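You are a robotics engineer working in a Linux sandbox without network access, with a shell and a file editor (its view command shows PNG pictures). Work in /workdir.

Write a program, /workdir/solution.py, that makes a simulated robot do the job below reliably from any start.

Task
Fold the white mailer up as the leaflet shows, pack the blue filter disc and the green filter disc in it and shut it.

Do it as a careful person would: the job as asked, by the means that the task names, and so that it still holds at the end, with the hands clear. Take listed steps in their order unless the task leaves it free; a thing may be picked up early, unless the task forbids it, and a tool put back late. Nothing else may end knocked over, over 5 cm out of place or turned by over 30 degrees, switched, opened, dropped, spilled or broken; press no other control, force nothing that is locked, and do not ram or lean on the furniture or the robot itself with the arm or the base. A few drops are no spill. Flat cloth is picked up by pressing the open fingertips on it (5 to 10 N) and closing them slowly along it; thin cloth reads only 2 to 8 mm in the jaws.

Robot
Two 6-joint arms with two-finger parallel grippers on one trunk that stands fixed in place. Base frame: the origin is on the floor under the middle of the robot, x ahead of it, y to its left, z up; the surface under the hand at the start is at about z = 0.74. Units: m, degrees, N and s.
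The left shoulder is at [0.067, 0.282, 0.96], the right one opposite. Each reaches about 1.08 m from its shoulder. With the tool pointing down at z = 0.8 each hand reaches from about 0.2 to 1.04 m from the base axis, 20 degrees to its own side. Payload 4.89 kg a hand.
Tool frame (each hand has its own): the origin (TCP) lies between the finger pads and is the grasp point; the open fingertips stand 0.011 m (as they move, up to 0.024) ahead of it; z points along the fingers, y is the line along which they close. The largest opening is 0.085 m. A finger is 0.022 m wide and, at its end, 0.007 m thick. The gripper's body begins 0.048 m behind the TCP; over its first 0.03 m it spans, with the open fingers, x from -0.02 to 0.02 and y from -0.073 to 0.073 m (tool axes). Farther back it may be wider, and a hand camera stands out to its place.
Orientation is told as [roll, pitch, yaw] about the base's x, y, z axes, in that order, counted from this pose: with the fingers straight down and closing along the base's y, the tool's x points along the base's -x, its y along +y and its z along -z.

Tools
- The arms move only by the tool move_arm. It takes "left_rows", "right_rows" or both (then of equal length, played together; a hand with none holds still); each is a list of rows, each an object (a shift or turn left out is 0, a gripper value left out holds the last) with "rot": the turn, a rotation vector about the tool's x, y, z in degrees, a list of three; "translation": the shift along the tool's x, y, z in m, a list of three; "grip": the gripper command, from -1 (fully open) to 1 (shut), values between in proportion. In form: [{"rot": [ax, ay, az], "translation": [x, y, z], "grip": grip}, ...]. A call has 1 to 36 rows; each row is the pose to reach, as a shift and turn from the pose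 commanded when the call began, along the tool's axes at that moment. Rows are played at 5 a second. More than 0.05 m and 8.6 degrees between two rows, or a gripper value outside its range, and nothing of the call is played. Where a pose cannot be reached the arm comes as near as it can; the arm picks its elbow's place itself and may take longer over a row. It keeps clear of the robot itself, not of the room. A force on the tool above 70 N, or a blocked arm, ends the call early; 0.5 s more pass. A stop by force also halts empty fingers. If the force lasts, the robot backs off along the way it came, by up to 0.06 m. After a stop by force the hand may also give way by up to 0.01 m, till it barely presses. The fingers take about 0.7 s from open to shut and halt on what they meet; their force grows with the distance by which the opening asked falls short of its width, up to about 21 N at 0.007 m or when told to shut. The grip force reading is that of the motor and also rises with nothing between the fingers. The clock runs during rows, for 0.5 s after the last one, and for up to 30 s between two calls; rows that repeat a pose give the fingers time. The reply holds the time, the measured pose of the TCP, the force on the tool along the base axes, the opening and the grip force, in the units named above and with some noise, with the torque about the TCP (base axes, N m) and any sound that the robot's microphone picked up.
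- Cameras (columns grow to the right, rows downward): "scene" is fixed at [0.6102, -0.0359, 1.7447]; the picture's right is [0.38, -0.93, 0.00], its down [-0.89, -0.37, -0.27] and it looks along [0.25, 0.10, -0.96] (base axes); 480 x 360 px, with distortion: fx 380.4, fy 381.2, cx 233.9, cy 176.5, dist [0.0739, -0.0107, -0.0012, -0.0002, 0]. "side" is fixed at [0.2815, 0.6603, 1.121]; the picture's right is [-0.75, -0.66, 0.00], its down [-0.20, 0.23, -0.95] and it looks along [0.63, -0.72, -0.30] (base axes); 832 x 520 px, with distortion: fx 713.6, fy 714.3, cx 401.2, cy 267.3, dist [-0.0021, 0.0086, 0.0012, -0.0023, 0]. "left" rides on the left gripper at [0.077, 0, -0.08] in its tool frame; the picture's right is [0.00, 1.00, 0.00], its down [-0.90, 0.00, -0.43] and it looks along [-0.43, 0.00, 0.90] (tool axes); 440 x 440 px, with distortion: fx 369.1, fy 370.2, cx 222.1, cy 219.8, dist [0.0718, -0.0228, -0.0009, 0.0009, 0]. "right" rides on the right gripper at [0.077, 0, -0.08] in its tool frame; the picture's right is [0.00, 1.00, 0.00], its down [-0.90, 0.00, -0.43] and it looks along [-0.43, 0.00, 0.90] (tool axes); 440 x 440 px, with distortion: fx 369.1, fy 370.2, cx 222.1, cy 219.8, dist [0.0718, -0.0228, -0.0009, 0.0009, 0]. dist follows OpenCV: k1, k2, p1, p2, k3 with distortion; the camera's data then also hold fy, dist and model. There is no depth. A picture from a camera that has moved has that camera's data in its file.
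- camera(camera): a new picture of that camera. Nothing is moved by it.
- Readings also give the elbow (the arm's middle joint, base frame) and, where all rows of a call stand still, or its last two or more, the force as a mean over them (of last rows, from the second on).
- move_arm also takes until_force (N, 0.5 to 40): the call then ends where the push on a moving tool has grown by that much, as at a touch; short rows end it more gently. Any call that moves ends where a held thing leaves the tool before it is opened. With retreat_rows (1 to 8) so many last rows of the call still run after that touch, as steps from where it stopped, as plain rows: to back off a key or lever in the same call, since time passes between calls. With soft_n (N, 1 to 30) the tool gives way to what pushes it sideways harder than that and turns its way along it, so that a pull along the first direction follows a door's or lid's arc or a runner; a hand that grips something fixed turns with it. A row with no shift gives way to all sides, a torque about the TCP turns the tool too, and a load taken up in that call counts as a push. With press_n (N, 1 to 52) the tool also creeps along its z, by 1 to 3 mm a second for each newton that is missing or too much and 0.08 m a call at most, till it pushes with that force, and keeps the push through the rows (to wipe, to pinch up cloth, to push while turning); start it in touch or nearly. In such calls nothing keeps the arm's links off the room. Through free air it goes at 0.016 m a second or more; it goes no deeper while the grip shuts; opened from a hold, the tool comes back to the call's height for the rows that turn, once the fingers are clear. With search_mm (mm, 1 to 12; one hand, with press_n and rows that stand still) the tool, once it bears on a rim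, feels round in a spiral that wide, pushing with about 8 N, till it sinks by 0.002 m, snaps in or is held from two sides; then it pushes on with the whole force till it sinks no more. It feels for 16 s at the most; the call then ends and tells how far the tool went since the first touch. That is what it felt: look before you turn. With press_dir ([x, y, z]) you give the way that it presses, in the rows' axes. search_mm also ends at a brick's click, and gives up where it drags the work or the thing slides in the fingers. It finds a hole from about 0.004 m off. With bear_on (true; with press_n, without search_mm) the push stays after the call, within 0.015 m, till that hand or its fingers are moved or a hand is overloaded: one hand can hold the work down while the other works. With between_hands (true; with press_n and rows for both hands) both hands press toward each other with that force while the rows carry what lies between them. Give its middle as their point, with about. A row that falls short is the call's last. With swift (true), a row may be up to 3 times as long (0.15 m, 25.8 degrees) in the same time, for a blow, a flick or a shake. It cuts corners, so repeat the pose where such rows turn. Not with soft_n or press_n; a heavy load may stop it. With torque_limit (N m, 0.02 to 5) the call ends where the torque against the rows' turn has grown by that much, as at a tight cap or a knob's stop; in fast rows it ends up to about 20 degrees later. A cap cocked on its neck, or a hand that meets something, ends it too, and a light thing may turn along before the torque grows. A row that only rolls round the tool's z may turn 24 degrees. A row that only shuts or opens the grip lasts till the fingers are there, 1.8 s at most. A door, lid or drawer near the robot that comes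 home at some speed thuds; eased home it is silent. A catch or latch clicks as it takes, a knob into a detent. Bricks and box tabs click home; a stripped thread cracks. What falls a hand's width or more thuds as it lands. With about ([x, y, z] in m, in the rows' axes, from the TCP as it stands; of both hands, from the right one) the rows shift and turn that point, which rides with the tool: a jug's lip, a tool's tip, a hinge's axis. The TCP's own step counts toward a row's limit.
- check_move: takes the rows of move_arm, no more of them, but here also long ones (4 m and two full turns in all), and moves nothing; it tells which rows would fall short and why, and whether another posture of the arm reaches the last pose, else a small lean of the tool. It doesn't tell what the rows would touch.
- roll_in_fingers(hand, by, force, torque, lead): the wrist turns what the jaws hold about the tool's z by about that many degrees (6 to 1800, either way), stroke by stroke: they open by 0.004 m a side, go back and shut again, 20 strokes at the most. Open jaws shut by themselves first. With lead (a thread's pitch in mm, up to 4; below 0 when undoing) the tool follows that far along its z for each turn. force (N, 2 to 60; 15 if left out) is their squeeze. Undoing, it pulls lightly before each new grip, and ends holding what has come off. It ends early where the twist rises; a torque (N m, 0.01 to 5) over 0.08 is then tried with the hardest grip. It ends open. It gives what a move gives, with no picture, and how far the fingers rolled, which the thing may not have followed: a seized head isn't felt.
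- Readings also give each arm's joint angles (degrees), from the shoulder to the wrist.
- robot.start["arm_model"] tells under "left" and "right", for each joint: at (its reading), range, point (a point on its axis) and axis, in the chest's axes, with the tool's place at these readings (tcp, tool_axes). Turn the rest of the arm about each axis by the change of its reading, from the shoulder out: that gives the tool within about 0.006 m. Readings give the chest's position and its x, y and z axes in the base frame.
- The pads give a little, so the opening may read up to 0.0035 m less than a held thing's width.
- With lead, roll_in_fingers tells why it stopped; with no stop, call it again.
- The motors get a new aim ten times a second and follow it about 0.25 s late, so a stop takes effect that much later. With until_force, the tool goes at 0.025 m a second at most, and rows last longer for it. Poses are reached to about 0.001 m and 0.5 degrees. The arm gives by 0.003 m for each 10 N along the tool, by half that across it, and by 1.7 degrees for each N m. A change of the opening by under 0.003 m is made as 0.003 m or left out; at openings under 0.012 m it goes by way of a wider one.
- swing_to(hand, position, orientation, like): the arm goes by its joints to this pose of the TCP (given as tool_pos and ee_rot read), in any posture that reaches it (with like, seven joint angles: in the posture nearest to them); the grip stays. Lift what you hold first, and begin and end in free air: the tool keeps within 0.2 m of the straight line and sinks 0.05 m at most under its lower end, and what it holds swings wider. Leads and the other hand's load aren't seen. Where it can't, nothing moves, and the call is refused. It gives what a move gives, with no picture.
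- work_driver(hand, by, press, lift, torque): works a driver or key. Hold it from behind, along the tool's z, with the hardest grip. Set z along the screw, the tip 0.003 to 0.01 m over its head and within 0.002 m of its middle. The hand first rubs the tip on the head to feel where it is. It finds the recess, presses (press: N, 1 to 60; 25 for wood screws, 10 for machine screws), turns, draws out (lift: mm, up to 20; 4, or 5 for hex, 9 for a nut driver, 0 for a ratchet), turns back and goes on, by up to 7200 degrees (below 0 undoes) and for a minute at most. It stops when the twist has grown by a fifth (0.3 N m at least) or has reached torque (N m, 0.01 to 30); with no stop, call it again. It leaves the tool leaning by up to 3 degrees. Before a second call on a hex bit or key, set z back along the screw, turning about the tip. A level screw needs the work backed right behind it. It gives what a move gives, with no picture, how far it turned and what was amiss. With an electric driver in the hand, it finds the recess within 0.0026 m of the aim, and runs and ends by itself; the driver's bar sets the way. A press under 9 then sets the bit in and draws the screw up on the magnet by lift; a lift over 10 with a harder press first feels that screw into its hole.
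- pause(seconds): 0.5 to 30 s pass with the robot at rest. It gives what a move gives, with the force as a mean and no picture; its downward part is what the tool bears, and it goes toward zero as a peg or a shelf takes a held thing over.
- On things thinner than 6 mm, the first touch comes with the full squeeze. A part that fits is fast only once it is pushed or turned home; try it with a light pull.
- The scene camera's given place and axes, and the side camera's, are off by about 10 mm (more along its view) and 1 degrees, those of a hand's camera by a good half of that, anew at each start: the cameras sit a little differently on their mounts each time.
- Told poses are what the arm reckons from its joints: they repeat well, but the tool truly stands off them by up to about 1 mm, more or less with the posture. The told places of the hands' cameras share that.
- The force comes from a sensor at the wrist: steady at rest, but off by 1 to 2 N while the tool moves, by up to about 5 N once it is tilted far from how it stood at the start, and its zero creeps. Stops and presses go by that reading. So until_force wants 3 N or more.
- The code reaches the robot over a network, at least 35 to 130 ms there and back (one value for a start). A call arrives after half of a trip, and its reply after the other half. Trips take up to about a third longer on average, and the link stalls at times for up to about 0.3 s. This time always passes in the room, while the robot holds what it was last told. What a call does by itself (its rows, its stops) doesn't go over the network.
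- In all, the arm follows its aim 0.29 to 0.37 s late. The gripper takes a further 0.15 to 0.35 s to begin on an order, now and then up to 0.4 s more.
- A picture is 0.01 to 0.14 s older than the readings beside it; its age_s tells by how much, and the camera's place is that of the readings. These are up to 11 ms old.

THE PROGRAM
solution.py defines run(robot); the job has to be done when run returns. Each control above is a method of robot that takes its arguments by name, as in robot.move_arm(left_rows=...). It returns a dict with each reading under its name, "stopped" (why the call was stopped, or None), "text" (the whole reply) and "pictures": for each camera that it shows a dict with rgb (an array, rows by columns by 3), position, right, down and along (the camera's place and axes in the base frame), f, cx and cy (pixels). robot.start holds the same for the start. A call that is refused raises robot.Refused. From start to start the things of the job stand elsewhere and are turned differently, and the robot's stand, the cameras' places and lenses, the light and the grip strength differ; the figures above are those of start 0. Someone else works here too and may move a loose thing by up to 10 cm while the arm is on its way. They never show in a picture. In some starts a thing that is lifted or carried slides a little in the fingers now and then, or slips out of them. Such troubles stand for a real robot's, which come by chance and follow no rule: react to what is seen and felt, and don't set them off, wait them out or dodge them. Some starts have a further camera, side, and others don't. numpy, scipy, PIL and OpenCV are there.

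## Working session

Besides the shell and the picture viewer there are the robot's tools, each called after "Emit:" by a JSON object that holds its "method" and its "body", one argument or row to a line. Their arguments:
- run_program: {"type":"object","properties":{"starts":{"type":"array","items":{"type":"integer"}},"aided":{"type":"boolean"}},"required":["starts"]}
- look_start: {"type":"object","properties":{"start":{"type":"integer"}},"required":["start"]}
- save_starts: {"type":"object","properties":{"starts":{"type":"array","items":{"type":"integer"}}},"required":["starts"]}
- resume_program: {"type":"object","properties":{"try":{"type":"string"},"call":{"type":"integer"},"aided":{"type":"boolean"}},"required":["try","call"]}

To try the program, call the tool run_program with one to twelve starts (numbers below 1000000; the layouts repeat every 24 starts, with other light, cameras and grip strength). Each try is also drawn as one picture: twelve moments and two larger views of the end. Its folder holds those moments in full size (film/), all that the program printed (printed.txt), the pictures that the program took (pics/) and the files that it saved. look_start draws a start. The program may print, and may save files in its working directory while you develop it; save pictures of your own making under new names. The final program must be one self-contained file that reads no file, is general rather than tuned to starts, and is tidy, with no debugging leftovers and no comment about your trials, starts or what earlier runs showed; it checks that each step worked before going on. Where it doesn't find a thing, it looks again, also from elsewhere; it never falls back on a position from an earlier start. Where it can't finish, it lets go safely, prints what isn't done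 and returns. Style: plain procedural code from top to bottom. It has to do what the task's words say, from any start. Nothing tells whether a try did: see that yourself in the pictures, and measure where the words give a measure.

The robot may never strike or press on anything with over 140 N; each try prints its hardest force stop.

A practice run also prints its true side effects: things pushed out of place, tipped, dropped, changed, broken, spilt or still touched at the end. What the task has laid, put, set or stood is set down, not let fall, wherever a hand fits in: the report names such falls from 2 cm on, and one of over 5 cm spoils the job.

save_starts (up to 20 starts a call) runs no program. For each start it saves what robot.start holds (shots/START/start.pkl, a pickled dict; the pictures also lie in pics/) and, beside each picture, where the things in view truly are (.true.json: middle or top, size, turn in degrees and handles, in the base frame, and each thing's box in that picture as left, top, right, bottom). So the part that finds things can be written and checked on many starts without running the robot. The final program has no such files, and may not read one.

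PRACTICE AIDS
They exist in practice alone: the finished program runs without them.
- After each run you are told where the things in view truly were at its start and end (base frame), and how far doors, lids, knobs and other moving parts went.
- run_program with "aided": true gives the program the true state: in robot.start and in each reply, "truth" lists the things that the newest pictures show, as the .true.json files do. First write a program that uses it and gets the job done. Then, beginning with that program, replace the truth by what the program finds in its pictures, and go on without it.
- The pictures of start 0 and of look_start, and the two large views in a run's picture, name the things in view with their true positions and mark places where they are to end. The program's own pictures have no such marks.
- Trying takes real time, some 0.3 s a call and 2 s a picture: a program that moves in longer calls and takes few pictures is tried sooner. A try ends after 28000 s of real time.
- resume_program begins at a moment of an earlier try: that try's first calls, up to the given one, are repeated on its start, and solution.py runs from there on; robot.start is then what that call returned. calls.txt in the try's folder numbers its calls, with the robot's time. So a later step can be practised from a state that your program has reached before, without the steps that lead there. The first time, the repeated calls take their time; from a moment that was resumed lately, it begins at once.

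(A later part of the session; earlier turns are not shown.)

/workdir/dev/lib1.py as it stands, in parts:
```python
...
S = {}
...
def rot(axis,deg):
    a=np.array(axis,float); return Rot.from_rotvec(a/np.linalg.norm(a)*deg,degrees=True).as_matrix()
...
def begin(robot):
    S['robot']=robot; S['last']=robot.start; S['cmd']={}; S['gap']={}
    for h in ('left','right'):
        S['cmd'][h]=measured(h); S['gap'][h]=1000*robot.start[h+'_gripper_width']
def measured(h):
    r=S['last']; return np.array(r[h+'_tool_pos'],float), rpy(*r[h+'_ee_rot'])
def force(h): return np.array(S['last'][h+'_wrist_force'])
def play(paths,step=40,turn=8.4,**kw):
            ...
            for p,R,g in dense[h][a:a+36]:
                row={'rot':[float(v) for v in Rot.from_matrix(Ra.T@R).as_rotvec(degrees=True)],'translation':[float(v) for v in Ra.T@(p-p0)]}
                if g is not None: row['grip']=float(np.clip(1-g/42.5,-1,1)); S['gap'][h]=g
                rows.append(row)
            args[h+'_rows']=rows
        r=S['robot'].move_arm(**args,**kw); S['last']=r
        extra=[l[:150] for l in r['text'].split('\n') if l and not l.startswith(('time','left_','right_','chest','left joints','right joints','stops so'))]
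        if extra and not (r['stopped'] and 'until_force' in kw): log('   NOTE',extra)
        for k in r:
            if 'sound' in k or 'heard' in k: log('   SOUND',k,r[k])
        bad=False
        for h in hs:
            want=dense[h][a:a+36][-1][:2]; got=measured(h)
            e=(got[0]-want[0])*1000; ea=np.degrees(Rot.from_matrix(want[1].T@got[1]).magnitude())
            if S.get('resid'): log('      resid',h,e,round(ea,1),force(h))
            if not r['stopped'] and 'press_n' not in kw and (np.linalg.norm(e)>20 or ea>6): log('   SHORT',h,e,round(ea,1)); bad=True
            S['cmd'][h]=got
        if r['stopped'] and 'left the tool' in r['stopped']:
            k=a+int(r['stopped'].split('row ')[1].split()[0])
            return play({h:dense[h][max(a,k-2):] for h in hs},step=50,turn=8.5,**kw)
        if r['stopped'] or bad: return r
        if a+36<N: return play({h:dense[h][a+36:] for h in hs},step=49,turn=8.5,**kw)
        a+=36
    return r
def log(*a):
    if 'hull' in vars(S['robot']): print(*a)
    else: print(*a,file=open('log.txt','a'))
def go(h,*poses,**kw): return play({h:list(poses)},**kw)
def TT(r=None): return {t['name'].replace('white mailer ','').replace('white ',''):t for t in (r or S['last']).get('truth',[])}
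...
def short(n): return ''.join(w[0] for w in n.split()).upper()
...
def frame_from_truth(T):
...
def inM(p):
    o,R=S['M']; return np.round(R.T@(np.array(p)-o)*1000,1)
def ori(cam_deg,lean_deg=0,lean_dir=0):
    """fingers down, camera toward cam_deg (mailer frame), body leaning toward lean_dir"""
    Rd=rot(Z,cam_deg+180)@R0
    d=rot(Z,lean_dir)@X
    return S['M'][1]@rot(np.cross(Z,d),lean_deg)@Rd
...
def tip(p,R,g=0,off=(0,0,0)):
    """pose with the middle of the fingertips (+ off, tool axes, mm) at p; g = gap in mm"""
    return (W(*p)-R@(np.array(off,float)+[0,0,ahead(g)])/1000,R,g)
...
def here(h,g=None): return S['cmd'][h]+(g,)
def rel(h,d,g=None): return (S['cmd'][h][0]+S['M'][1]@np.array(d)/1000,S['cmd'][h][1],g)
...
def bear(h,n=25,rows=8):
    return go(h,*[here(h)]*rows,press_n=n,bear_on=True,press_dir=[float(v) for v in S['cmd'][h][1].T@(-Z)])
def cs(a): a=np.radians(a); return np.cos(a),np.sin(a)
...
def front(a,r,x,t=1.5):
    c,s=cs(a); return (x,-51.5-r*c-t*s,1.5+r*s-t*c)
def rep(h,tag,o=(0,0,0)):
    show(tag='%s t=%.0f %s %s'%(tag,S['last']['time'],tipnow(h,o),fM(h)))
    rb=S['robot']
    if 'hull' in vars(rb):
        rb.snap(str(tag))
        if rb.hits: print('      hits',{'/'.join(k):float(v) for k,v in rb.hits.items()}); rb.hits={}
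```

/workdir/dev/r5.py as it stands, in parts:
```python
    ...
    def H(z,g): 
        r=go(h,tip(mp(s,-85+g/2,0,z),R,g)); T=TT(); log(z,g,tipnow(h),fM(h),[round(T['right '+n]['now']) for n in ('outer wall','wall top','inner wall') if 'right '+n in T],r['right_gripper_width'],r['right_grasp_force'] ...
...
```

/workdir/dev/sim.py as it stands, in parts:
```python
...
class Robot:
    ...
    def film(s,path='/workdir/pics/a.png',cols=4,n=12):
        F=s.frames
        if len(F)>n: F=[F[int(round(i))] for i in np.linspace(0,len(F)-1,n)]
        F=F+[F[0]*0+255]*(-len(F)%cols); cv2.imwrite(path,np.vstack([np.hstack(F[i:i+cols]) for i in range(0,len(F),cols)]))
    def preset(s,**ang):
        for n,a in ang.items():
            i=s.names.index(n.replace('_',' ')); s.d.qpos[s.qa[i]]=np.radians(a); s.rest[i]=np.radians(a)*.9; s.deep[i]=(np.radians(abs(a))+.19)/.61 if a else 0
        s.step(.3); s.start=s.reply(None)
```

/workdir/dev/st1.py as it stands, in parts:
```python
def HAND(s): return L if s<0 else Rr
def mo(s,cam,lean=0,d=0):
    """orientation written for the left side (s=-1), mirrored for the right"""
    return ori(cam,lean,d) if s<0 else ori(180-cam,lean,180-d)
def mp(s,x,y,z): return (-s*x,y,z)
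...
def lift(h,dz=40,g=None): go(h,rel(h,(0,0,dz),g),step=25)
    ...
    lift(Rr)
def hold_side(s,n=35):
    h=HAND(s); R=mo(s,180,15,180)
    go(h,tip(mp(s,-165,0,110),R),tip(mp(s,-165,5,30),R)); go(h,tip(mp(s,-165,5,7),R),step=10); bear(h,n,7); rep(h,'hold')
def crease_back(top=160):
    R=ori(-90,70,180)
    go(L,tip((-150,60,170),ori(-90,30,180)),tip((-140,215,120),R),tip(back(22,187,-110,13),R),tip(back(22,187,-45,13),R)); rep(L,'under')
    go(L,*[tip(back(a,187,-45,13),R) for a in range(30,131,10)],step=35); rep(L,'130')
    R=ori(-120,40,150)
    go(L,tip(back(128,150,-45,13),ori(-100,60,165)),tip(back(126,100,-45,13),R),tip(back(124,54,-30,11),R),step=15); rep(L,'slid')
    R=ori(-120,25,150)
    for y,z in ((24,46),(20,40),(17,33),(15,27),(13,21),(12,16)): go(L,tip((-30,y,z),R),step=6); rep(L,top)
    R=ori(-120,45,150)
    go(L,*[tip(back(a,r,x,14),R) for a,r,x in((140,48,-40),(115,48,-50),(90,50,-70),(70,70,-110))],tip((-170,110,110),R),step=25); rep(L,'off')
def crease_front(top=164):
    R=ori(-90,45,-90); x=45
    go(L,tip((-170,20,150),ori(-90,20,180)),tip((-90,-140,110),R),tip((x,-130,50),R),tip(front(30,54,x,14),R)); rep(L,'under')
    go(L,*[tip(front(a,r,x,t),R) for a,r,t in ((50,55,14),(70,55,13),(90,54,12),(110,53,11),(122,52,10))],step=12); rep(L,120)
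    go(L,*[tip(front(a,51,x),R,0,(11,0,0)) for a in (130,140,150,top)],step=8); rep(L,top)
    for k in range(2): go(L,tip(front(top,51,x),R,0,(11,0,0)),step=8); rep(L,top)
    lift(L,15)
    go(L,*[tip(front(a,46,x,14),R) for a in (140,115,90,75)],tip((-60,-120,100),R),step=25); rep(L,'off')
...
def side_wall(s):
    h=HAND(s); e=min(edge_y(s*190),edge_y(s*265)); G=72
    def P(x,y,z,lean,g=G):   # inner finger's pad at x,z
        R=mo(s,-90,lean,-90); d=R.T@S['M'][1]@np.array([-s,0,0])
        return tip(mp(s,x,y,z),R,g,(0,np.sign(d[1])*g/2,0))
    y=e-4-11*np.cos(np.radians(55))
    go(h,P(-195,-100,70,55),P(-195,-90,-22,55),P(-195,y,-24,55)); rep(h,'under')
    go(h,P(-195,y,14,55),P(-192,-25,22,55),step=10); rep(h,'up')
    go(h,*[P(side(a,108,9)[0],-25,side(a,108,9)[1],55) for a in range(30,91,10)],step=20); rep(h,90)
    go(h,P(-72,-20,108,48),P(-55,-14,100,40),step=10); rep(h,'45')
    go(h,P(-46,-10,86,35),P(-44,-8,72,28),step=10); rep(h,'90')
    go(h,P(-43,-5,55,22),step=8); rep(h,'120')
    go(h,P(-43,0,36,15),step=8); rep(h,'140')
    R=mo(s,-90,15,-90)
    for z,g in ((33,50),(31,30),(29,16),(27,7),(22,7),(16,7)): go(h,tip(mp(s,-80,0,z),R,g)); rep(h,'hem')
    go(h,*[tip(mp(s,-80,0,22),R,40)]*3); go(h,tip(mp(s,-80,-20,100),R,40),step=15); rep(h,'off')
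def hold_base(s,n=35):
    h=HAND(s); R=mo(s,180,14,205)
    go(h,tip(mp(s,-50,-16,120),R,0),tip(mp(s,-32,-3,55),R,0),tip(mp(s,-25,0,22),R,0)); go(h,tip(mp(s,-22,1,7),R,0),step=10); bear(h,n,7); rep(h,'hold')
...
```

```bash
cd /workdir/dev; python3 - <<'E'
s=open('lib1.py').read()
s=s.replace("""            if not r['stopped'] and 'press_n' not in kw and (np.linalg.norm(e)>20 or ea>6): log('   SHORT',h,e,round(ea,1)); bad=True
            S['cmd'][h]=got""","""            loaded=np.linalg.norm(force(h))>8 and np.linalg.norm(e)>1.5 and not r['stopped'] and 'press_n' not in kw
            if not r['stopped'] and not loaded and 'press_n' not in kw and (np.linalg.norm(e)>20 or ea>6): log('   SHORT',h,e,round(ea,1)); bad=True
            S['cmd'][h]=want if loaded else got""")
s=s.replace("""        for k in r:
            if 'sound' in k or 'heard' in k: log('   SOUND',k,r[k])
""","""        if r.get('heard'): S['heard']=S.get('heard',[])+[r['heard']]
""")
open('lib1.py','w').write(s)
s=open('st1.py').read()
a=s.index("    for z,g in ((33,50),(31,30)"); b=s.index('def hold_base')
s=s[:a]+'''    def H(z,g): return tip(mp(s,-84.7+max(g,9.6)/2,0,z),R,g)
    go(h,tip(mp(s,-75,0,28),R,50),H(21,36),H(21,36),H(21,36),step=10); rep(h,'hem')
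    go(h,*[H(z,g) for z,g in ((21,28),(22,22),(24,16),(26,8),(28,0),(30,0),(32,0),(34,0))]); rep(h,'shut')
    go(h,H(20,0),H(14,0),H(14,0),step=3); rep(h,'drag'); log(S['last'][h+'_gripper_width'])
    go(h,measured(h)+(0,)); rep(h,'eased')
def let_go(s):
    h=HAND(s); R=mo(s,-90,15,-90)
    go(h,*[here(h,40)]*3); go(h,tip(mp(s,-80,-22,100),R,40),step=20); rep(h,'off')
def push_in(s,d=45):
    h=HAND(s); go(h,rel(h,(0,d,1)),step=10); o,R=S['M']; S['M']=(o+R@[0,d/1000,0],R)
'''+s[b:]
s=s.replace("""    go(L,*[tip(front(a,51,x),R,0,(11,0,0)) for a in (130,140,150,top)],step=8); rep(L,top)
    for k in range(2): go(L,tip(front(top,51,x),R,0,(11,0,0)),step=8); rep(L,top)
    lift(L,15)""","""    go(L,*[tip(front(a,51,x),R,0,(11,0,0)) for a in (130,140,150)],step=8); press_to(L,tip(front(top,51,x),R,0,(11,0,0)))""")
s=s.replace("""    for y,z in ((24,46),(20,40),(17,33),(15,27),(13,21),(12,16)): go(L,tip((-30,y,z),R),step=6); rep(L,top)""","""    go(L,*[tip((-30,y,z),R) for y,z in ((22,47),(14,42),(7,35))],step=6); press_to(L,tip((-30,2,19),R))""")
s=s.replace("def hold_side","""def press_to(h,pose,most=58):
    go(h,pose,step=5)
    for k in range(3):
        rep(h,'press'); short=pose[0]-measured(h)[0]; f=np.linalg.norm(force(h))
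        if np.linalg.norm(short)<0.0015 or f>most-4: break
        short*=min(1.3,(most-f)/3500/np.linalg.norm(short))
        go(h,(S['cmd'][h][0]+short,pose[1],None),here(h)[:0]+(S['cmd'][h][0]+short,pose[1],None),step=3)
    rep(h,'pressed')
def hold_side""")
open('st1.py','w').write(s)
E
cat > st4.py <<'E'
HINGE=(53.0,64.5)
def lid_pt(phi,s,t=0):
    c,n=cs(phi); return np.array([HINGE[0]-s*n+t*c,HINGE[1]+s*c+t*n])
def flap_pt(phi,th,b,t=0):
    c,n=cs(phi+th); return lid_pt(phi,99.6)+[-b*n+t*c,b*c+t*n]
def hold_top(s,n=22):
    h=HAND(s); R=mo(s,180,29,180)
    go(h,tip(mp(s,-150,-15,130),R,0),tip(mp(s,-90,-5,80),R,0)); go(h,tip(mp(s,-88,-5,69),R,0),step=6); bear(h,n,6); rep(h,'top')
def free_top(s):
    h=HAND(s); lift(h,25); go(h,rel(h,(s*50,0,30)))
def rolled(psi,tilt=0):
    """left hand level, pointing along +x, camera up and then rolled toward the front"""
    return S['M'][1]@rot(X,psi)@S['M'][1].T@ori(0,90-tilt,180)
def crease_flap(top=120):
    def P(th,x,g): return tip((x,*flap_pt(-1.5,th,24)),rolled(th),g)
    go(L,tip((-170,20,190),ori(-45,45,180),50),P(0,-130,50)); go(L,P(0,-48,50),step=20); rep(L,'at')
    go(L,*[P(0,-48,0)]*3); rep(L,'pinch'); log(S['last']['left_gripper_width'])
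    go(L,*[P(a,-48,0) for a in list(range(0,top+1,8))+[top]*3]); rep(L,'bent')
    go(L,*[P(a,-48,0) for a in range(top,59,-8)]); go(L,*[P(62,-48,36)]*3); go(L,P(62,-140,36),step=25); rep(L,'off')
def crease_wing(s):
    h=HAND(s); R=mo(s,0,80,180); d=np.sign((R.T@S['M'][1]@Y)[1])
    def P(x,y,g=64,z=116): return tip(mp(s,x,y,z),R,g,(0,-d*g/2,0))
    go(h,tip(mp(s,-180,40,150),mo(s,-45,50,180),64),P(-170,85),P(-112,80)); rep(h,'behind')
    go(h,P(-112,45),P(-106,25),P(-92,14),step=10); rep(h,'60')
    go(h,P(-72,12),P(-54,18),P(-43,24),step=10); rep(h,'135')
    go(h,P(-43,26,40),P(-43,32,28),P(-43,39,19),*[P(-43,45,11)]*5); rep(h,'hem'); log(S['last'][h+'_gripper_width'])
    go(h,P(-43,34,30),P(-46,22,50),P(-60,14),P(-80,12),P(-140,12),step=12); rep(h,'off')
def corner(phi,th,a=25,b=36,x=-42,tilt=20,slack=0):
    p=lid_pt(phi,99.6-a,1.5+slack); q=flap_pt(phi,th,b,1.5+slack); d=p-q
    psi=np.degrees(np.arctan2(d[1],d[0])); g=np.linalg.norm(d)
    return tip((x,*(p+q)/2),rolled(psi,tilt),g,(-11,0,0))
def shut_lid():
    go(L,corner(0,50,x=-140,slack=10)); go(L,corner(0,50,slack=10),step=25); rep(L,'round')
    go(L,*[corner(0,t) for t in (60,70,80,90,100,108,114,114,114)],step=8); rep(L,'folded')
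    for f in (10,20,30,40,50,57,62,67):
        go(L,corner(f,114),step=8); rep(L,f)
    for f,a,b,th in ((70,28,32,95),(75,30,30,80)):
        go(L,corner(f,th,a,b),step=8); rep(L,f)
    R=S['cmd'][L][1]; d=np.sign((R.T@S['M'][1]@Y)[1])
    for f,psi,tilt in ((78,20,30),(82,10,45),(86,0,55),(89,0,55),(92,0,55)):
        go(L,tip((-42,*lid_pt(f,75,1.5)),rolled(psi,tilt),70,(-11,d*35,0)),step=8); rep(L,f)
    go(L,rel(L,(0,0,30)),step=8); go(L,rel(L,(-50,0,50))); rep(L,'off')
E
cat > t8.py <<'E'
import sys,mujoco,pickle,os; from sim import Robot
for f in ('lib1','st1','st0','st4'): exec(open(f+'.py').read())
rb=Robot(mu_pad=.55,o=(.693,.07),discs=((.95,.45),(.95,-.45)))
A=dict(back_wall=88.5,front_wall=88.5)
for s in ('left','right'):
    for n in ('front_ear','back_ear','outer_wall','wall_top','inner_wall'): A[s+'_'+n]=90
rb.locked={'left':0,'right':0}; rb.preset(**A)
begin(rb); S['edge']=.62; frame_from_truth(TT())
import re
_show=show
def show(T=None,tag=''):
    T=T or TT(); m=T['mailer']; print(tag,'|',inM(m['centre']),m['yaw'],m['tilt'],' '.join('%s=%.0f'%(short(n),T[n]['now']) for n in ('back wall','front wall','lid','tuck flap','left lid wing','right lid wing')))
rb.view=eval(sys.argv[1]) if len(sys.argv)>1 else (-30,25)
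hold_top(-1); crease_wing(1); free_top(-1); hold_top(1); crease_flap(); crease_wing(-1); shut_lid()
rb.film(n=16)
E
python3 t8.py 2>&1 | cut -c1-200 | sed 's/  */ /g'
```

```text
top t=6 [-90. -5.1 62. ] [-2. -0.7 21.2] | [ 0.1 -0. 1.6] -90.0 0 BW=88 FW=88 L=0 TF=-0 LLW=-0 RLW=-0
 hits {'left_lid_wing/leftcpla': 0.1}
behind t=10 [112. 112. 116.] [-0. -0. -0.] | [ 0.7 -0.2 1.6] -90.0 0 BW=88 FW=88 L=0 TF=-0 LLW=-0 RLW=-0
 hits {'right/WALL': -0.45, 'right/JOINT5': 10.0}
60 t=12 [ 93. 46.1 116.1] [2.4 0.7 0.1] | [ 2.2 -2.9 2.5] -91.8 1 BW=91 FW=88 L=2 TF=-0 LLW=-8 RLW=62
 hits {'right/JOINT5': 10.0, 'left_lid_wing/leftcpla': 0.9, 'left_lid_wing/leftdrva': 1.7}
135 t=14 [ 42.6 55.9 116. ] [ 1.5 -0.5 0.3] | [ 2.4 -2.6 1.6] -91.6 0 BW=85 FW=88 L=-3 TF=-0 LLW=-2 RLW=134
 hits {'right/JOINT5': 11.0, 'left_lid_wing/leftdrva': 0.7}
hem t=16 [ 43. 50.6 115.9] [ 1.6 -0.4 -0.3] | [ 3.3 -2.8 1.6] -91.6 0 BW=86 FW=88 L=2 TF=-0 LLW=-2 RLW=166
 hits {'right/JOINT5': 11.0}
0.011783857917737485
off t=18 [139.4 44.1 116. ] [ 0. -0. 0.] | [ 3.7 -2.9 1.6] -91.5 0 BW=83 FW=88 L=-1 TF=-0 LLW=-2 RLW=91
 hits {'right/JOINT5': 11.0, 'right/WALL': -0.45}
top t=27 [90.1 -4.9 64.2] [ 2.2 0.3 21.1] | [ 3.9 -2.8 1.6] -91.5 0 BW=83 FW=88 L=-1 TF=-0 LLW=-2 RLW=91
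 hits {'right/JOINT5': 11.0, 'right/WALL': -0.44}
at t=34 [-48. 56.2 188.1] [ 0. 0. -0.] | [ 2.6 -2.6 1.6] -91.5 0 BW=83 FW=88 L=-1 TF=-0 LLW=-2 RLW=91
 hits {'left/JOINT5': 8.0}
pinch t=35 [-48.9 56.1 188.1] [-2.3 0.2 0.1] | [ 2.2 -3.8 1.6] -90.7 0 BW=84 FW=88 L=5 TF=1 LLW=-2 RLW=91
 hits {'left/JOINT5': 8.0}
0.002728617367986082
bent t=39 [-47.9 34.4 153.1] [-2.5 -1. 1.7] | [ 1. -1.9 2.4] -91.7 1 BW=83 FW=88 L=9 TF=118 LLW=-11 RLW=91
 hits {'left/JOINT5': 8.0, 'left_lid_wing/leftfola': 2.3}
off t=43 [-140. 34.7 175.9] [-0. 0. 0.] | [ 0.4 -1.5 1.6] -92.0 0 BW=85 FW=88 L=1 TF=62 LLW=-1 RLW=91
 hits {'left/JOINT5': 10.0, 'left_lid_wing/leftfola': 2.2}
behind t=47 [-112. 112. 116.] [ 0. -0. -0.] | [-0.3 -1.5 1.6] -92.0 0 BW=85 FW=88 L=1 TF=62 LLW=-1 RLW=91
60 t=49 [-93.1 46. 116.1] [-2.8 0.5 0.1] | [-2. -4.2 3.1] -90.1 1 BW=92 FW=88 L=6 TF=61 LLW=58 RLW=91
135 t=51 [-42.5 56. 115.9] [-1.3 -0.4 0.2] | [-2.3 -3.4 2. ] -90.6 0 BW=83 FW=88 L=-2 TF=61 LLW=129 RLW=91
hem t=53 [-42.8 50.5 115.9] [-0.8 -0.2 -0.2] | [-2.5 -3.3 1.6] -90.7 0 BW=86 FW=88 L=2 TF=61 LLW=166 RLW=91
0.011854359564583219
off t=55 [-139.7 43.9 116. ] [-0. -0. 0.] | [-2.7 -3.2 1.6] -90.7 0 BW=83 FW=88 L=-1 TF=61 LLW=91 RLW=91
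round t=58 [-42.4 59.2 174.2] [-9.8 4. 6.7] | [-6. 31.7 16. ] -113.4 10 BW=88 FW=88 L=39 TF=61 LLW=91 RLW=91
folded t=61 [-41.5 41.1 156.3] [-7.8 2.8 4.8] | [-8.3 40.6 25.7] -117.5 17 BW=89 FW=88 L=59 TF=63 LLW=91 RLW=91
10 t=62 [-43. 25.8 153.4] [-11.4 3.5 6.9] | [-12. 37.2 31.8] -114.5 21 BW=89 FW=88 L=68 TF=63 LLW=91 RLW=91
20 t=63 [-40.5 10.7 146.5] [-5.1 1.9 5.2] | [-10.3 32.8 40. ] -111.8 28 BW=92 FW=88 L=81 TF=61 LLW=91 RLW=91
30 t=64 [-42.1 -2.9 138.8] [-13.4 2.9 14.1] | [-11.1 24.7 40.8] -107.1 28 BW=92 FW=91 L=86 TF=56 LLW=91 RLW=89
40 t=65 [-44.4 -14.1 130.3] [-18.9 6.4 22.3] | [-10.8 18.3 37.8] -103.7 26 BW=92 FW=92 L=86 TF=66 LLW=91 RLW=89
50 t=66 [-36.6 -25.2 111.9] [-0.9 -0.9 2.2] | [-11.1 16.5 29.7] -102.7 20 BW=92 FW=92 L=85 TF=70 LLW=91 RLW=89
57 t=67 [-38.1 -29.6 102.9] [-0.7 -0.7 1.8] | [-12.3 16.8 26. ] -102.7 17 BW=92 FW=92 L=85 TF=69 LLW=91 RLW=89
62 t=67 [-38.2 -32.7 95.5] [-0.8 -0.8 1.3] | [-13.2 17.1 23. ] -102.7 15 BW=92 FW=92 L=85 TF=69 LLW=91 RLW=89
67 t=68 [-38.3 -35.1 88. ] [-0.9 -1. 1.1] | [-14.1 17.5 19.2] -102.8 12 BW=92 FW=92 L=85 TF=70 LLW=91 RLW=89
70 t=69 [-37.9 -37.2 88. ] [-0.2 0. 1.1] | [-11.8 21.7 1.6] -105.2 0 BW=92 FW=89 L=73 TF=61 LLW=91 RLW=89
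75 t=70 [-38.3 -39.9 83.2] [-0.4 0.3 1.2] | [-11.6 21.3 1.6] -105.1 0 BW=92 FW=89 L=77 TF=61 LLW=91 RLW=89
78 t=71 [-36.6 -56.2 78.6] [-0.5 0.5 1.2] | [-9.1 17.5 4.6] -104.3 3 BW=92 FW=89 L=79 TF=61 LLW=91 RLW=89
82 t=72 [-34.2 -56.9 78.1] [-0.3 0.5 1.3] | [-9.1 17.4 4.8] -104.3 4 BW=92 FW=89 L=82 TF=61 LLW=91 RLW=89
86 t=73 [-33.1 -56.6 77.9] [-0.3 0.7 2.4] | [-9.1 17.4 4.9] -104.3 4 BW=92 FW=90 L=85 TF=58 LLW=91 RLW=89
89 t=73 [-33.2 -56.8 74.9] [0.1 1.1 6.4] | [-9.2 17.3 5. ] -104.3 4 BW=92 FW=92 L=87 TF=53 LLW=91 RLW=89
92 t=74 [-33.6 -56.6 73.1] [ 1.4 2.5 16.8] | [-9.7 17.3 4.2] -104.3 3 BW=92 FW=92 L=88 TF=41 LLW=91 RLW=89
off t=76 [-82.4 -57.1 147.6] [-0. 0. 0.] | [-9.3 17. 1.6] -104.3 0 BW=92 FW=89 L=44 TF=48 LLW=91 RLW=89
```

View /workdir/pics/a.png

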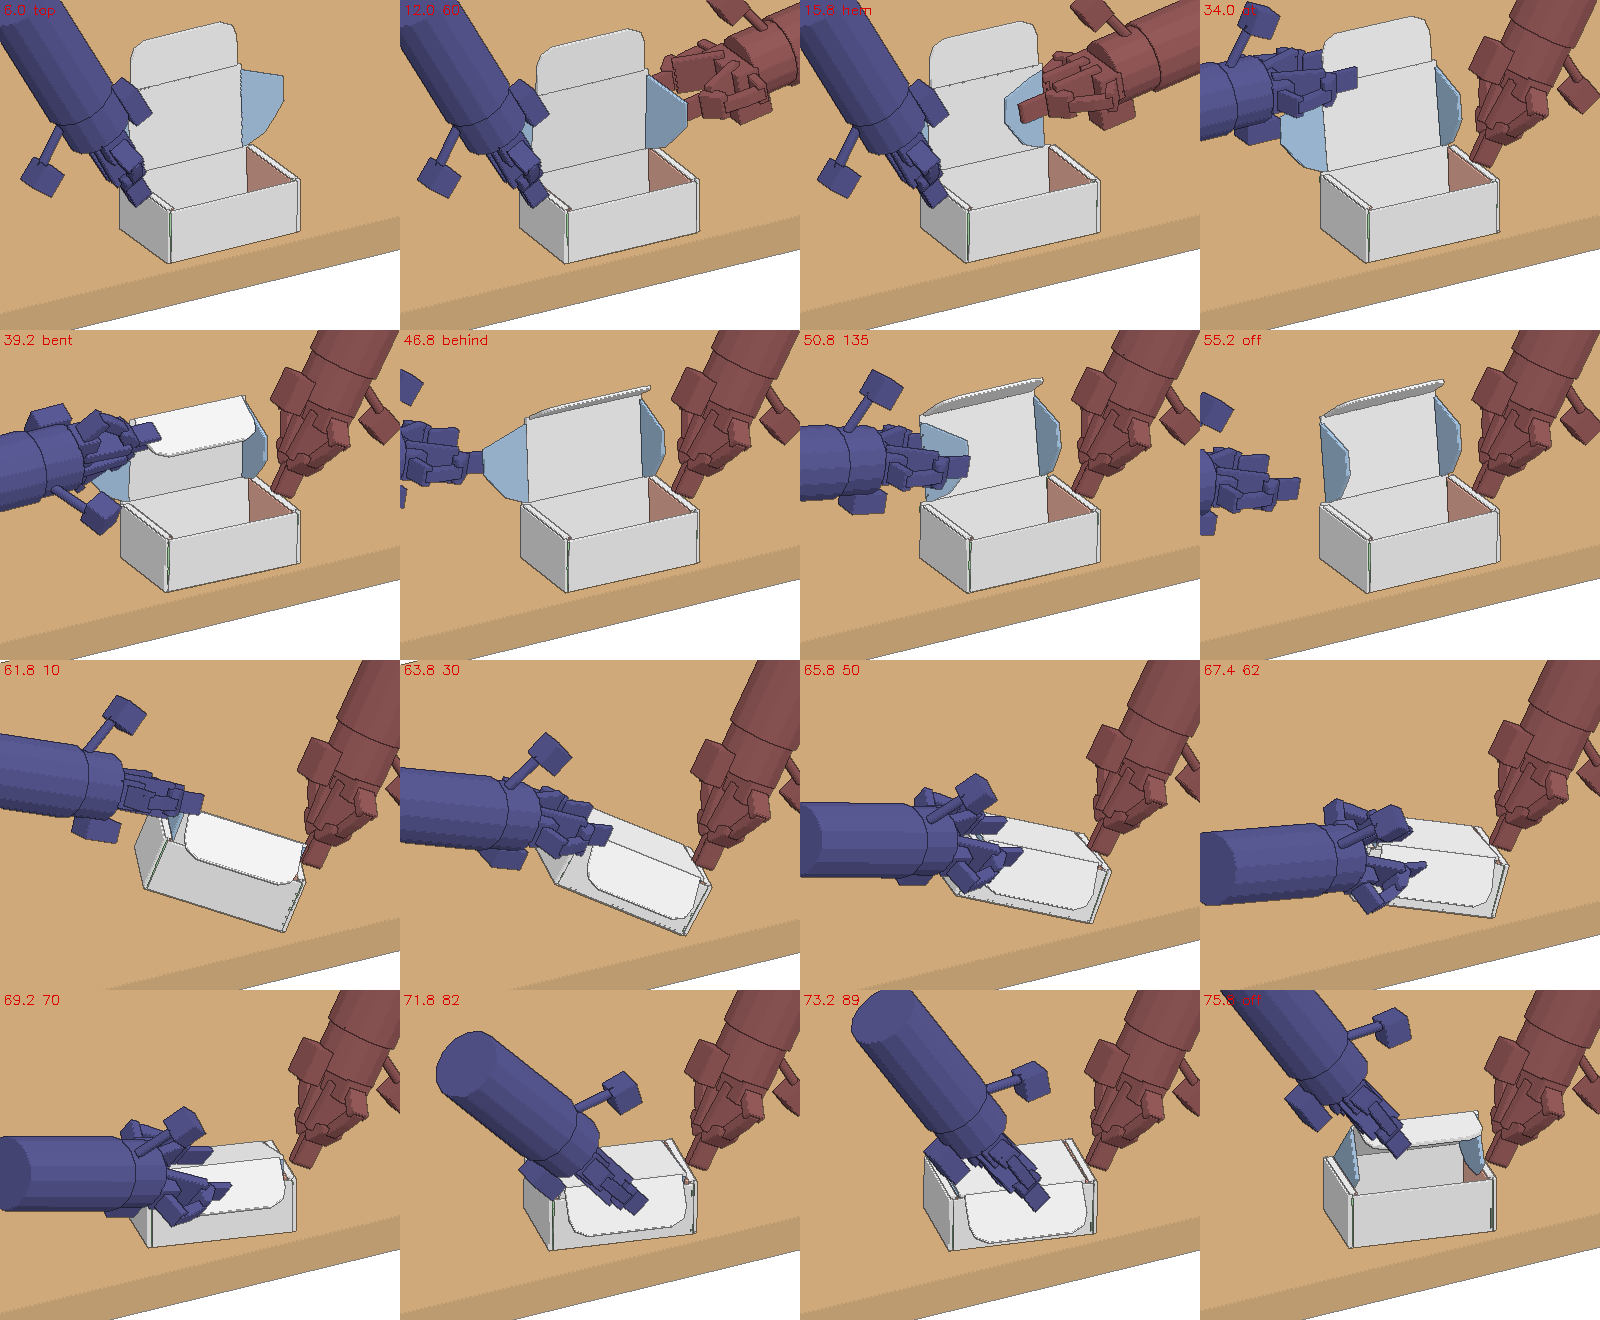

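```bash
cd /workdir/dev; ls -la; cat lib1.py
```

```text
total 164
drwxr-xr-x 2 agent agent  4096 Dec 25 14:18 .
drwxr-xr-x 7 agent agent  4096 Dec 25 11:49 ..
-rw-r--r-- 1 agent agent   642 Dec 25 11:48 e1.py
-rw-r--r-- 1 agent agent   952 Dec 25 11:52 e2.py
-rw-r--r-- 1 agent agent  1609 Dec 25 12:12 e3.py
-rw-r--r-- 1 agent agent  1192 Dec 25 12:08 e4.py
-rw-r--r-- 1 agent agent   978 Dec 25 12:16 e5.py
-rw-r--r-- 1 agent agent  1416 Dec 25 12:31 e6.py
-rw-r--r-- 1 agent agent  1318 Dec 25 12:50 e7.py
-rw-r--r-- 1 agent agent   879 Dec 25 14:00 e8.py
-rw-r--r-- 1 agent agent  3309 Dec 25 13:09 kin.py
-rw-r--r-- 1 agent agent  5960 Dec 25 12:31 lib0.py
-rw-r--r-- 1 agent agent  6331 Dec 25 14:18 lib1.py
-rw-r--r-- 1 agent agent   524 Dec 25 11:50 mont.py
-rw-r--r-- 1 agent agent   960 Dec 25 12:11 r2.py
-rw-r--r-- 1 agent agent   806 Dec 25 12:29 r3.py
-rw-r--r-- 1 agent agent  1175 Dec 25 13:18 r4.py
-rw-r--r-- 1 agent agent   734 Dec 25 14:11 r5.py
-rw-r--r-- 1 agent agent   968 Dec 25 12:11 rect.py
-rw-r--r-- 1 agent agent 17010 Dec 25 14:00 sim.py
-rw-r--r-- 1 agent agent  3563 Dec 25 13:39 st0.py
-rw-r--r-- 1 agent agent  6657 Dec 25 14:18 st1.py
-rw-r--r-- 1 agent agent  1866 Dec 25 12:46 st2.py
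-rw-r--r-- 1 agent agent  1408 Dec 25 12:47 st3.py
-rw-r--r-- 1 agent agent  2606 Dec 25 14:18 st4.py
-rw-r--r-- 1 agent agent   697 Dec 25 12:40 t1.py
-rw-r--r-- 1 agent agent   243 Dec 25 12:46 t2.py
-rw-r--r-- 1 agent agent   514 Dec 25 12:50 t3.py
-rw-r--r-- 1 agent agent  1049 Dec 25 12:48 t4.py
-rw-r--r-- 1 agent agent   673 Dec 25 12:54 t5.py
-rw-r--r-- 1 agent agent   263 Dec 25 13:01 t6.py
-rw-r--r-- 1 agent agent   555 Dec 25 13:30 t7.py
-rw-r--r-- 1 agent agent   862 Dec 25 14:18 t8.py
-rwxr-xr-x 1 agent agent   222 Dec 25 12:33 v.sh
import numpy as np, cv2
from scipy.spatial.transform import Rotation as Rot
np.set_printoptions(precision=1,suppress=True,linewidth=200)
R0 = np.diag([-1.0, 1.0, -1.0])
S = {}
TIP=24.0
L,Rr='left','right'
def rpy(r,p,y): return Rot.from_euler('xyz',[r,p,y],degrees=True).as_matrix()@R0
def rot(axis,deg):
    a=np.array(axis,float); return Rot.from_rotvec(a/np.linalg.norm(a)*deg,degrees=True).as_matrix()
X,Y,Z=np.eye(3)
def begin(robot):
    S['robot']=robot; S['last']=robot.start; S['cmd']={}; S['gap']={}
    for h in ('left','right'):
        S['cmd'][h]=measured(h); S['gap'][h]=1000*robot.start[h+'_gripper_width']
def measured(h):
    r=S['last']; return np.array(r[h+'_tool_pos'],float), rpy(*r[h+'_ee_rot'])
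def force(h): return np.array(S['last'][h+'_wrist_force'])
def play(paths,step=40,turn=8.4,**kw):
    hs=list(paths); n=max(len(paths[h]) for h in hs); dense={h:[] for h in hs}; prev={h:S['cmd'][h] for h in hs}
    for i in range(n):
        k=1; dd={}
        for h in hs:
            p,R,g=paths[h][min(i,len(paths[h])-1)]; p0,Ra=prev[h]
            rv=Rot.from_matrix(Ra.T@R).as_rotvec(degrees=True); d=np.array(p)-p0; dd[h]=(d,rv,g)
            k=max(k,int(np.ceil(max(np.linalg.norm(d)*1000/step,np.linalg.norm(rv)/turn)-1e-6)))
        for h in hs:
            p0,Ra=prev[h]; d,rv,g=dd[h]
            for j in range(1,k+1): dense[h].append((p0+d*j/k,Ra@Rot.from_rotvec(rv*j/k,degrees=True).as_matrix(),g))
            prev[h]=dense[h][-1][:2]
    N=len(dense[hs[0]]); a=0
    while a<N:
        args={}
        for h in hs:
            p0,Ra=S['cmd'][h]; rows=[]
            for p,R,g in dense[h][a:a+36]:
                row={'rot':[float(v) for v in Rot.from_matrix(Ra.T@R).as_rotvec(degrees=True)],'translation':[float(v) for v in Ra.T@(p-p0)]}
                if g is not None: row['grip']=float(np.clip(1-g/42.5,-1,1)); S['gap'][h]=g
                rows.append(row)
            args[h+'_rows']=rows
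        r=S['robot'].move_arm(**args,**kw); S['last']=r
        extra=[l[:150] for l in r['text'].split('\n') if l and not l.startswith(('time','left_','right_','chest','left joints','right joints','stops so'))]
        if extra and not (r['stopped'] and 'until_force' in kw): log('   NOTE',extra)
        if r.get('heard'): S['heard']=S.get('heard',[])+[r['heard']]
        bad=False
        for h in hs:
            want=dense[h][a:a+36][-1][:2]; got=measured(h)
            e=(got[0]-want[0])*1000; ea=np.degrees(Rot.from_matrix(want[1].T@got[1]).magnitude())
            if S.get('resid'): log('      resid',h,e,round(ea,1),force(h))
            loaded=np.linalg.norm(force(h))>8 and np.linalg.norm(e)>1.5 and not r['stopped'] and 'press_n' not in kw
            if not r['stopped'] and not loaded and 'press_n' not in kw and (np.linalg.norm(e)>20 or ea>6): log('   SHORT',h,e,round(ea,1)); bad=True
            S['cmd'][h]=want if loaded else got
        if r['stopped'] and 'left the tool' in r['stopped']:
            k=a+int(r['stopped'].split('row ')[1].split()[0])
            return play({h:dense[h][max(a,k-2):] for h in hs},step=50,turn=8.5,**kw)
        if r['stopped'] or bad: return r
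        if a+36<N: return play({h:dense[h][a+36:] for h in hs},step=49,turn=8.5,**kw)
        a+=36
    return r
def log(*a):
    if 'hull' in vars(S['robot']): print(*a)
    else: print(*a,file=open('log.txt','a'))
def go(h,*poses,**kw): return play({h:list(poses)},**kw)
def TT(r=None): return {t['name'].replace('white mailer ','').replace('white ',''):t for t in (r or S['last']).get('truth',[])}
def truth(cam='scene'):
    r=S['robot'].camera(camera=cam); S['last']={**S['last'],**r}; return TT(r)
def short(n): return ''.join(w[0] for w in n.split()).upper()
def show(T=None,tag=''):
    T=T or TT(); m=T.get('mailer')
    log(tag,'|',('%s %.1f %d'%(inM(m['centre']),m['yaw'],m['tilt'])) if m else None,' '.join('%s=%.0f'%(short(n),t['now']) for n,t in sorted(T.items()) if 'now' in t and abs(t['now'])>1.5))
def frame_from_truth(T):
    m=T['mailer']; a=np.radians(m['yaw']); c=np.array(m['centre'])
    ref={'left outer wall':(-83.2,0),'right outer wall':(83.2,0),'front wall':(0,-51.5),'back wall':(0,51.5)}
    A=[(0,0)];B=[c[:2]]
    if all(abs(t['now'])<3 for t in T.values() if 'now' in t):
        ref.update({'left inner wall':(-153,0),'right inner wall':(153,0),'left wall top':(-146.3,0),'right wall top':(146.3,0),'lid':(0,114.5),'tuck flap':(0,214.1)})
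    for n,v in ref.items():
        if n in T: A.append(v); B.append(T[n]['pivot'][:2])
    A=np.array(A)/1000;B=np.array(B)
    if len(A)>3:
        a0=A-A.mean(0); b0=B-B.mean(0)
        a=np.arctan2((a0[:,0]*b0[:,1]-a0[:,1]*b0[:,0]).sum(),(a0*b0).sum())
    R=rot(Z,np.degrees(a)); o=(B-A@R[:2,:2].T).mean(0)
    S['M']=(np.array([o[0],o[1],0.74]),R)
def W(x,y,z):
    o,R=S['M']; return o+R@np.array([x,y,z])/1000
def inM(p):
    o,R=S['M']; return np.round(R.T@(np.array(p)-o)*1000,1)
def ori(cam_deg,lean_deg=0,lean_dir=0):
    """fingers down, camera toward cam_deg (mailer frame), body leaning toward lean_dir"""
    Rd=rot(Z,cam_deg+180)@R0
    d=rot(Z,lean_dir)@X
    return S['M'][1]@rot(np.cross(Z,d),lean_deg)@Rd
def ahead(g): return np.sqrt(57.5**2-(g/2-5.7)**2)-33.0
def tip(p,R,g=0,off=(0,0,0)):
    """pose with the middle of the fingertips (+ off, tool axes, mm) at p; g = gap in mm"""
    return (W(*p)-R@(np.array(off,float)+[0,0,ahead(g)])/1000,R,g)
def tipnow(h,off=(0,0,0)):
    p,R=measured(h); return inM(p+R@(np.array(off,float)+[0,0,ahead(S['gap'][h])])/1000)
def fM(h): return np.round(S['M'][1].T@force(h),1)
def here(h,g=None): return S['cmd'][h]+(g,)
def rel(h,d,g=None): return (S['cmd'][h][0]+S['M'][1]@np.array(d)/1000,S['cmd'][h][1],g)
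def ang(n): return TT().get(n,{}).get('now')
def bear(h,n=25,rows=8):
    return go(h,*[here(h)]*rows,press_n=n,bear_on=True,press_dir=[float(v) for v in S['cmd'][h][1].T@(-Z)])
def cs(a): a=np.radians(a); return np.cos(a),np.sin(a)
def back(a,r,x,t=1.5):
    c,s=cs(a); return (x,51.5+r*c+t*s,1.5+r*s-t*c)
def front(a,r,x,t=1.5):
    c,s=cs(a); return (x,-51.5-r*c-t*s,1.5+r*s-t*c)
def rep(h,tag,o=(0,0,0)):
    show(tag='%s t=%.0f %s %s'%(tag,S['last']['time'],tipnow(h,o),fM(h)))
    rb=S['robot']
    if 'hull' in vars(rb):
        rb.snap(str(tag))
        if rb.hits: print('      hits',{'/'.join(k):float(v) for k,v in rb.hits.items()}); rb.hits={}
```

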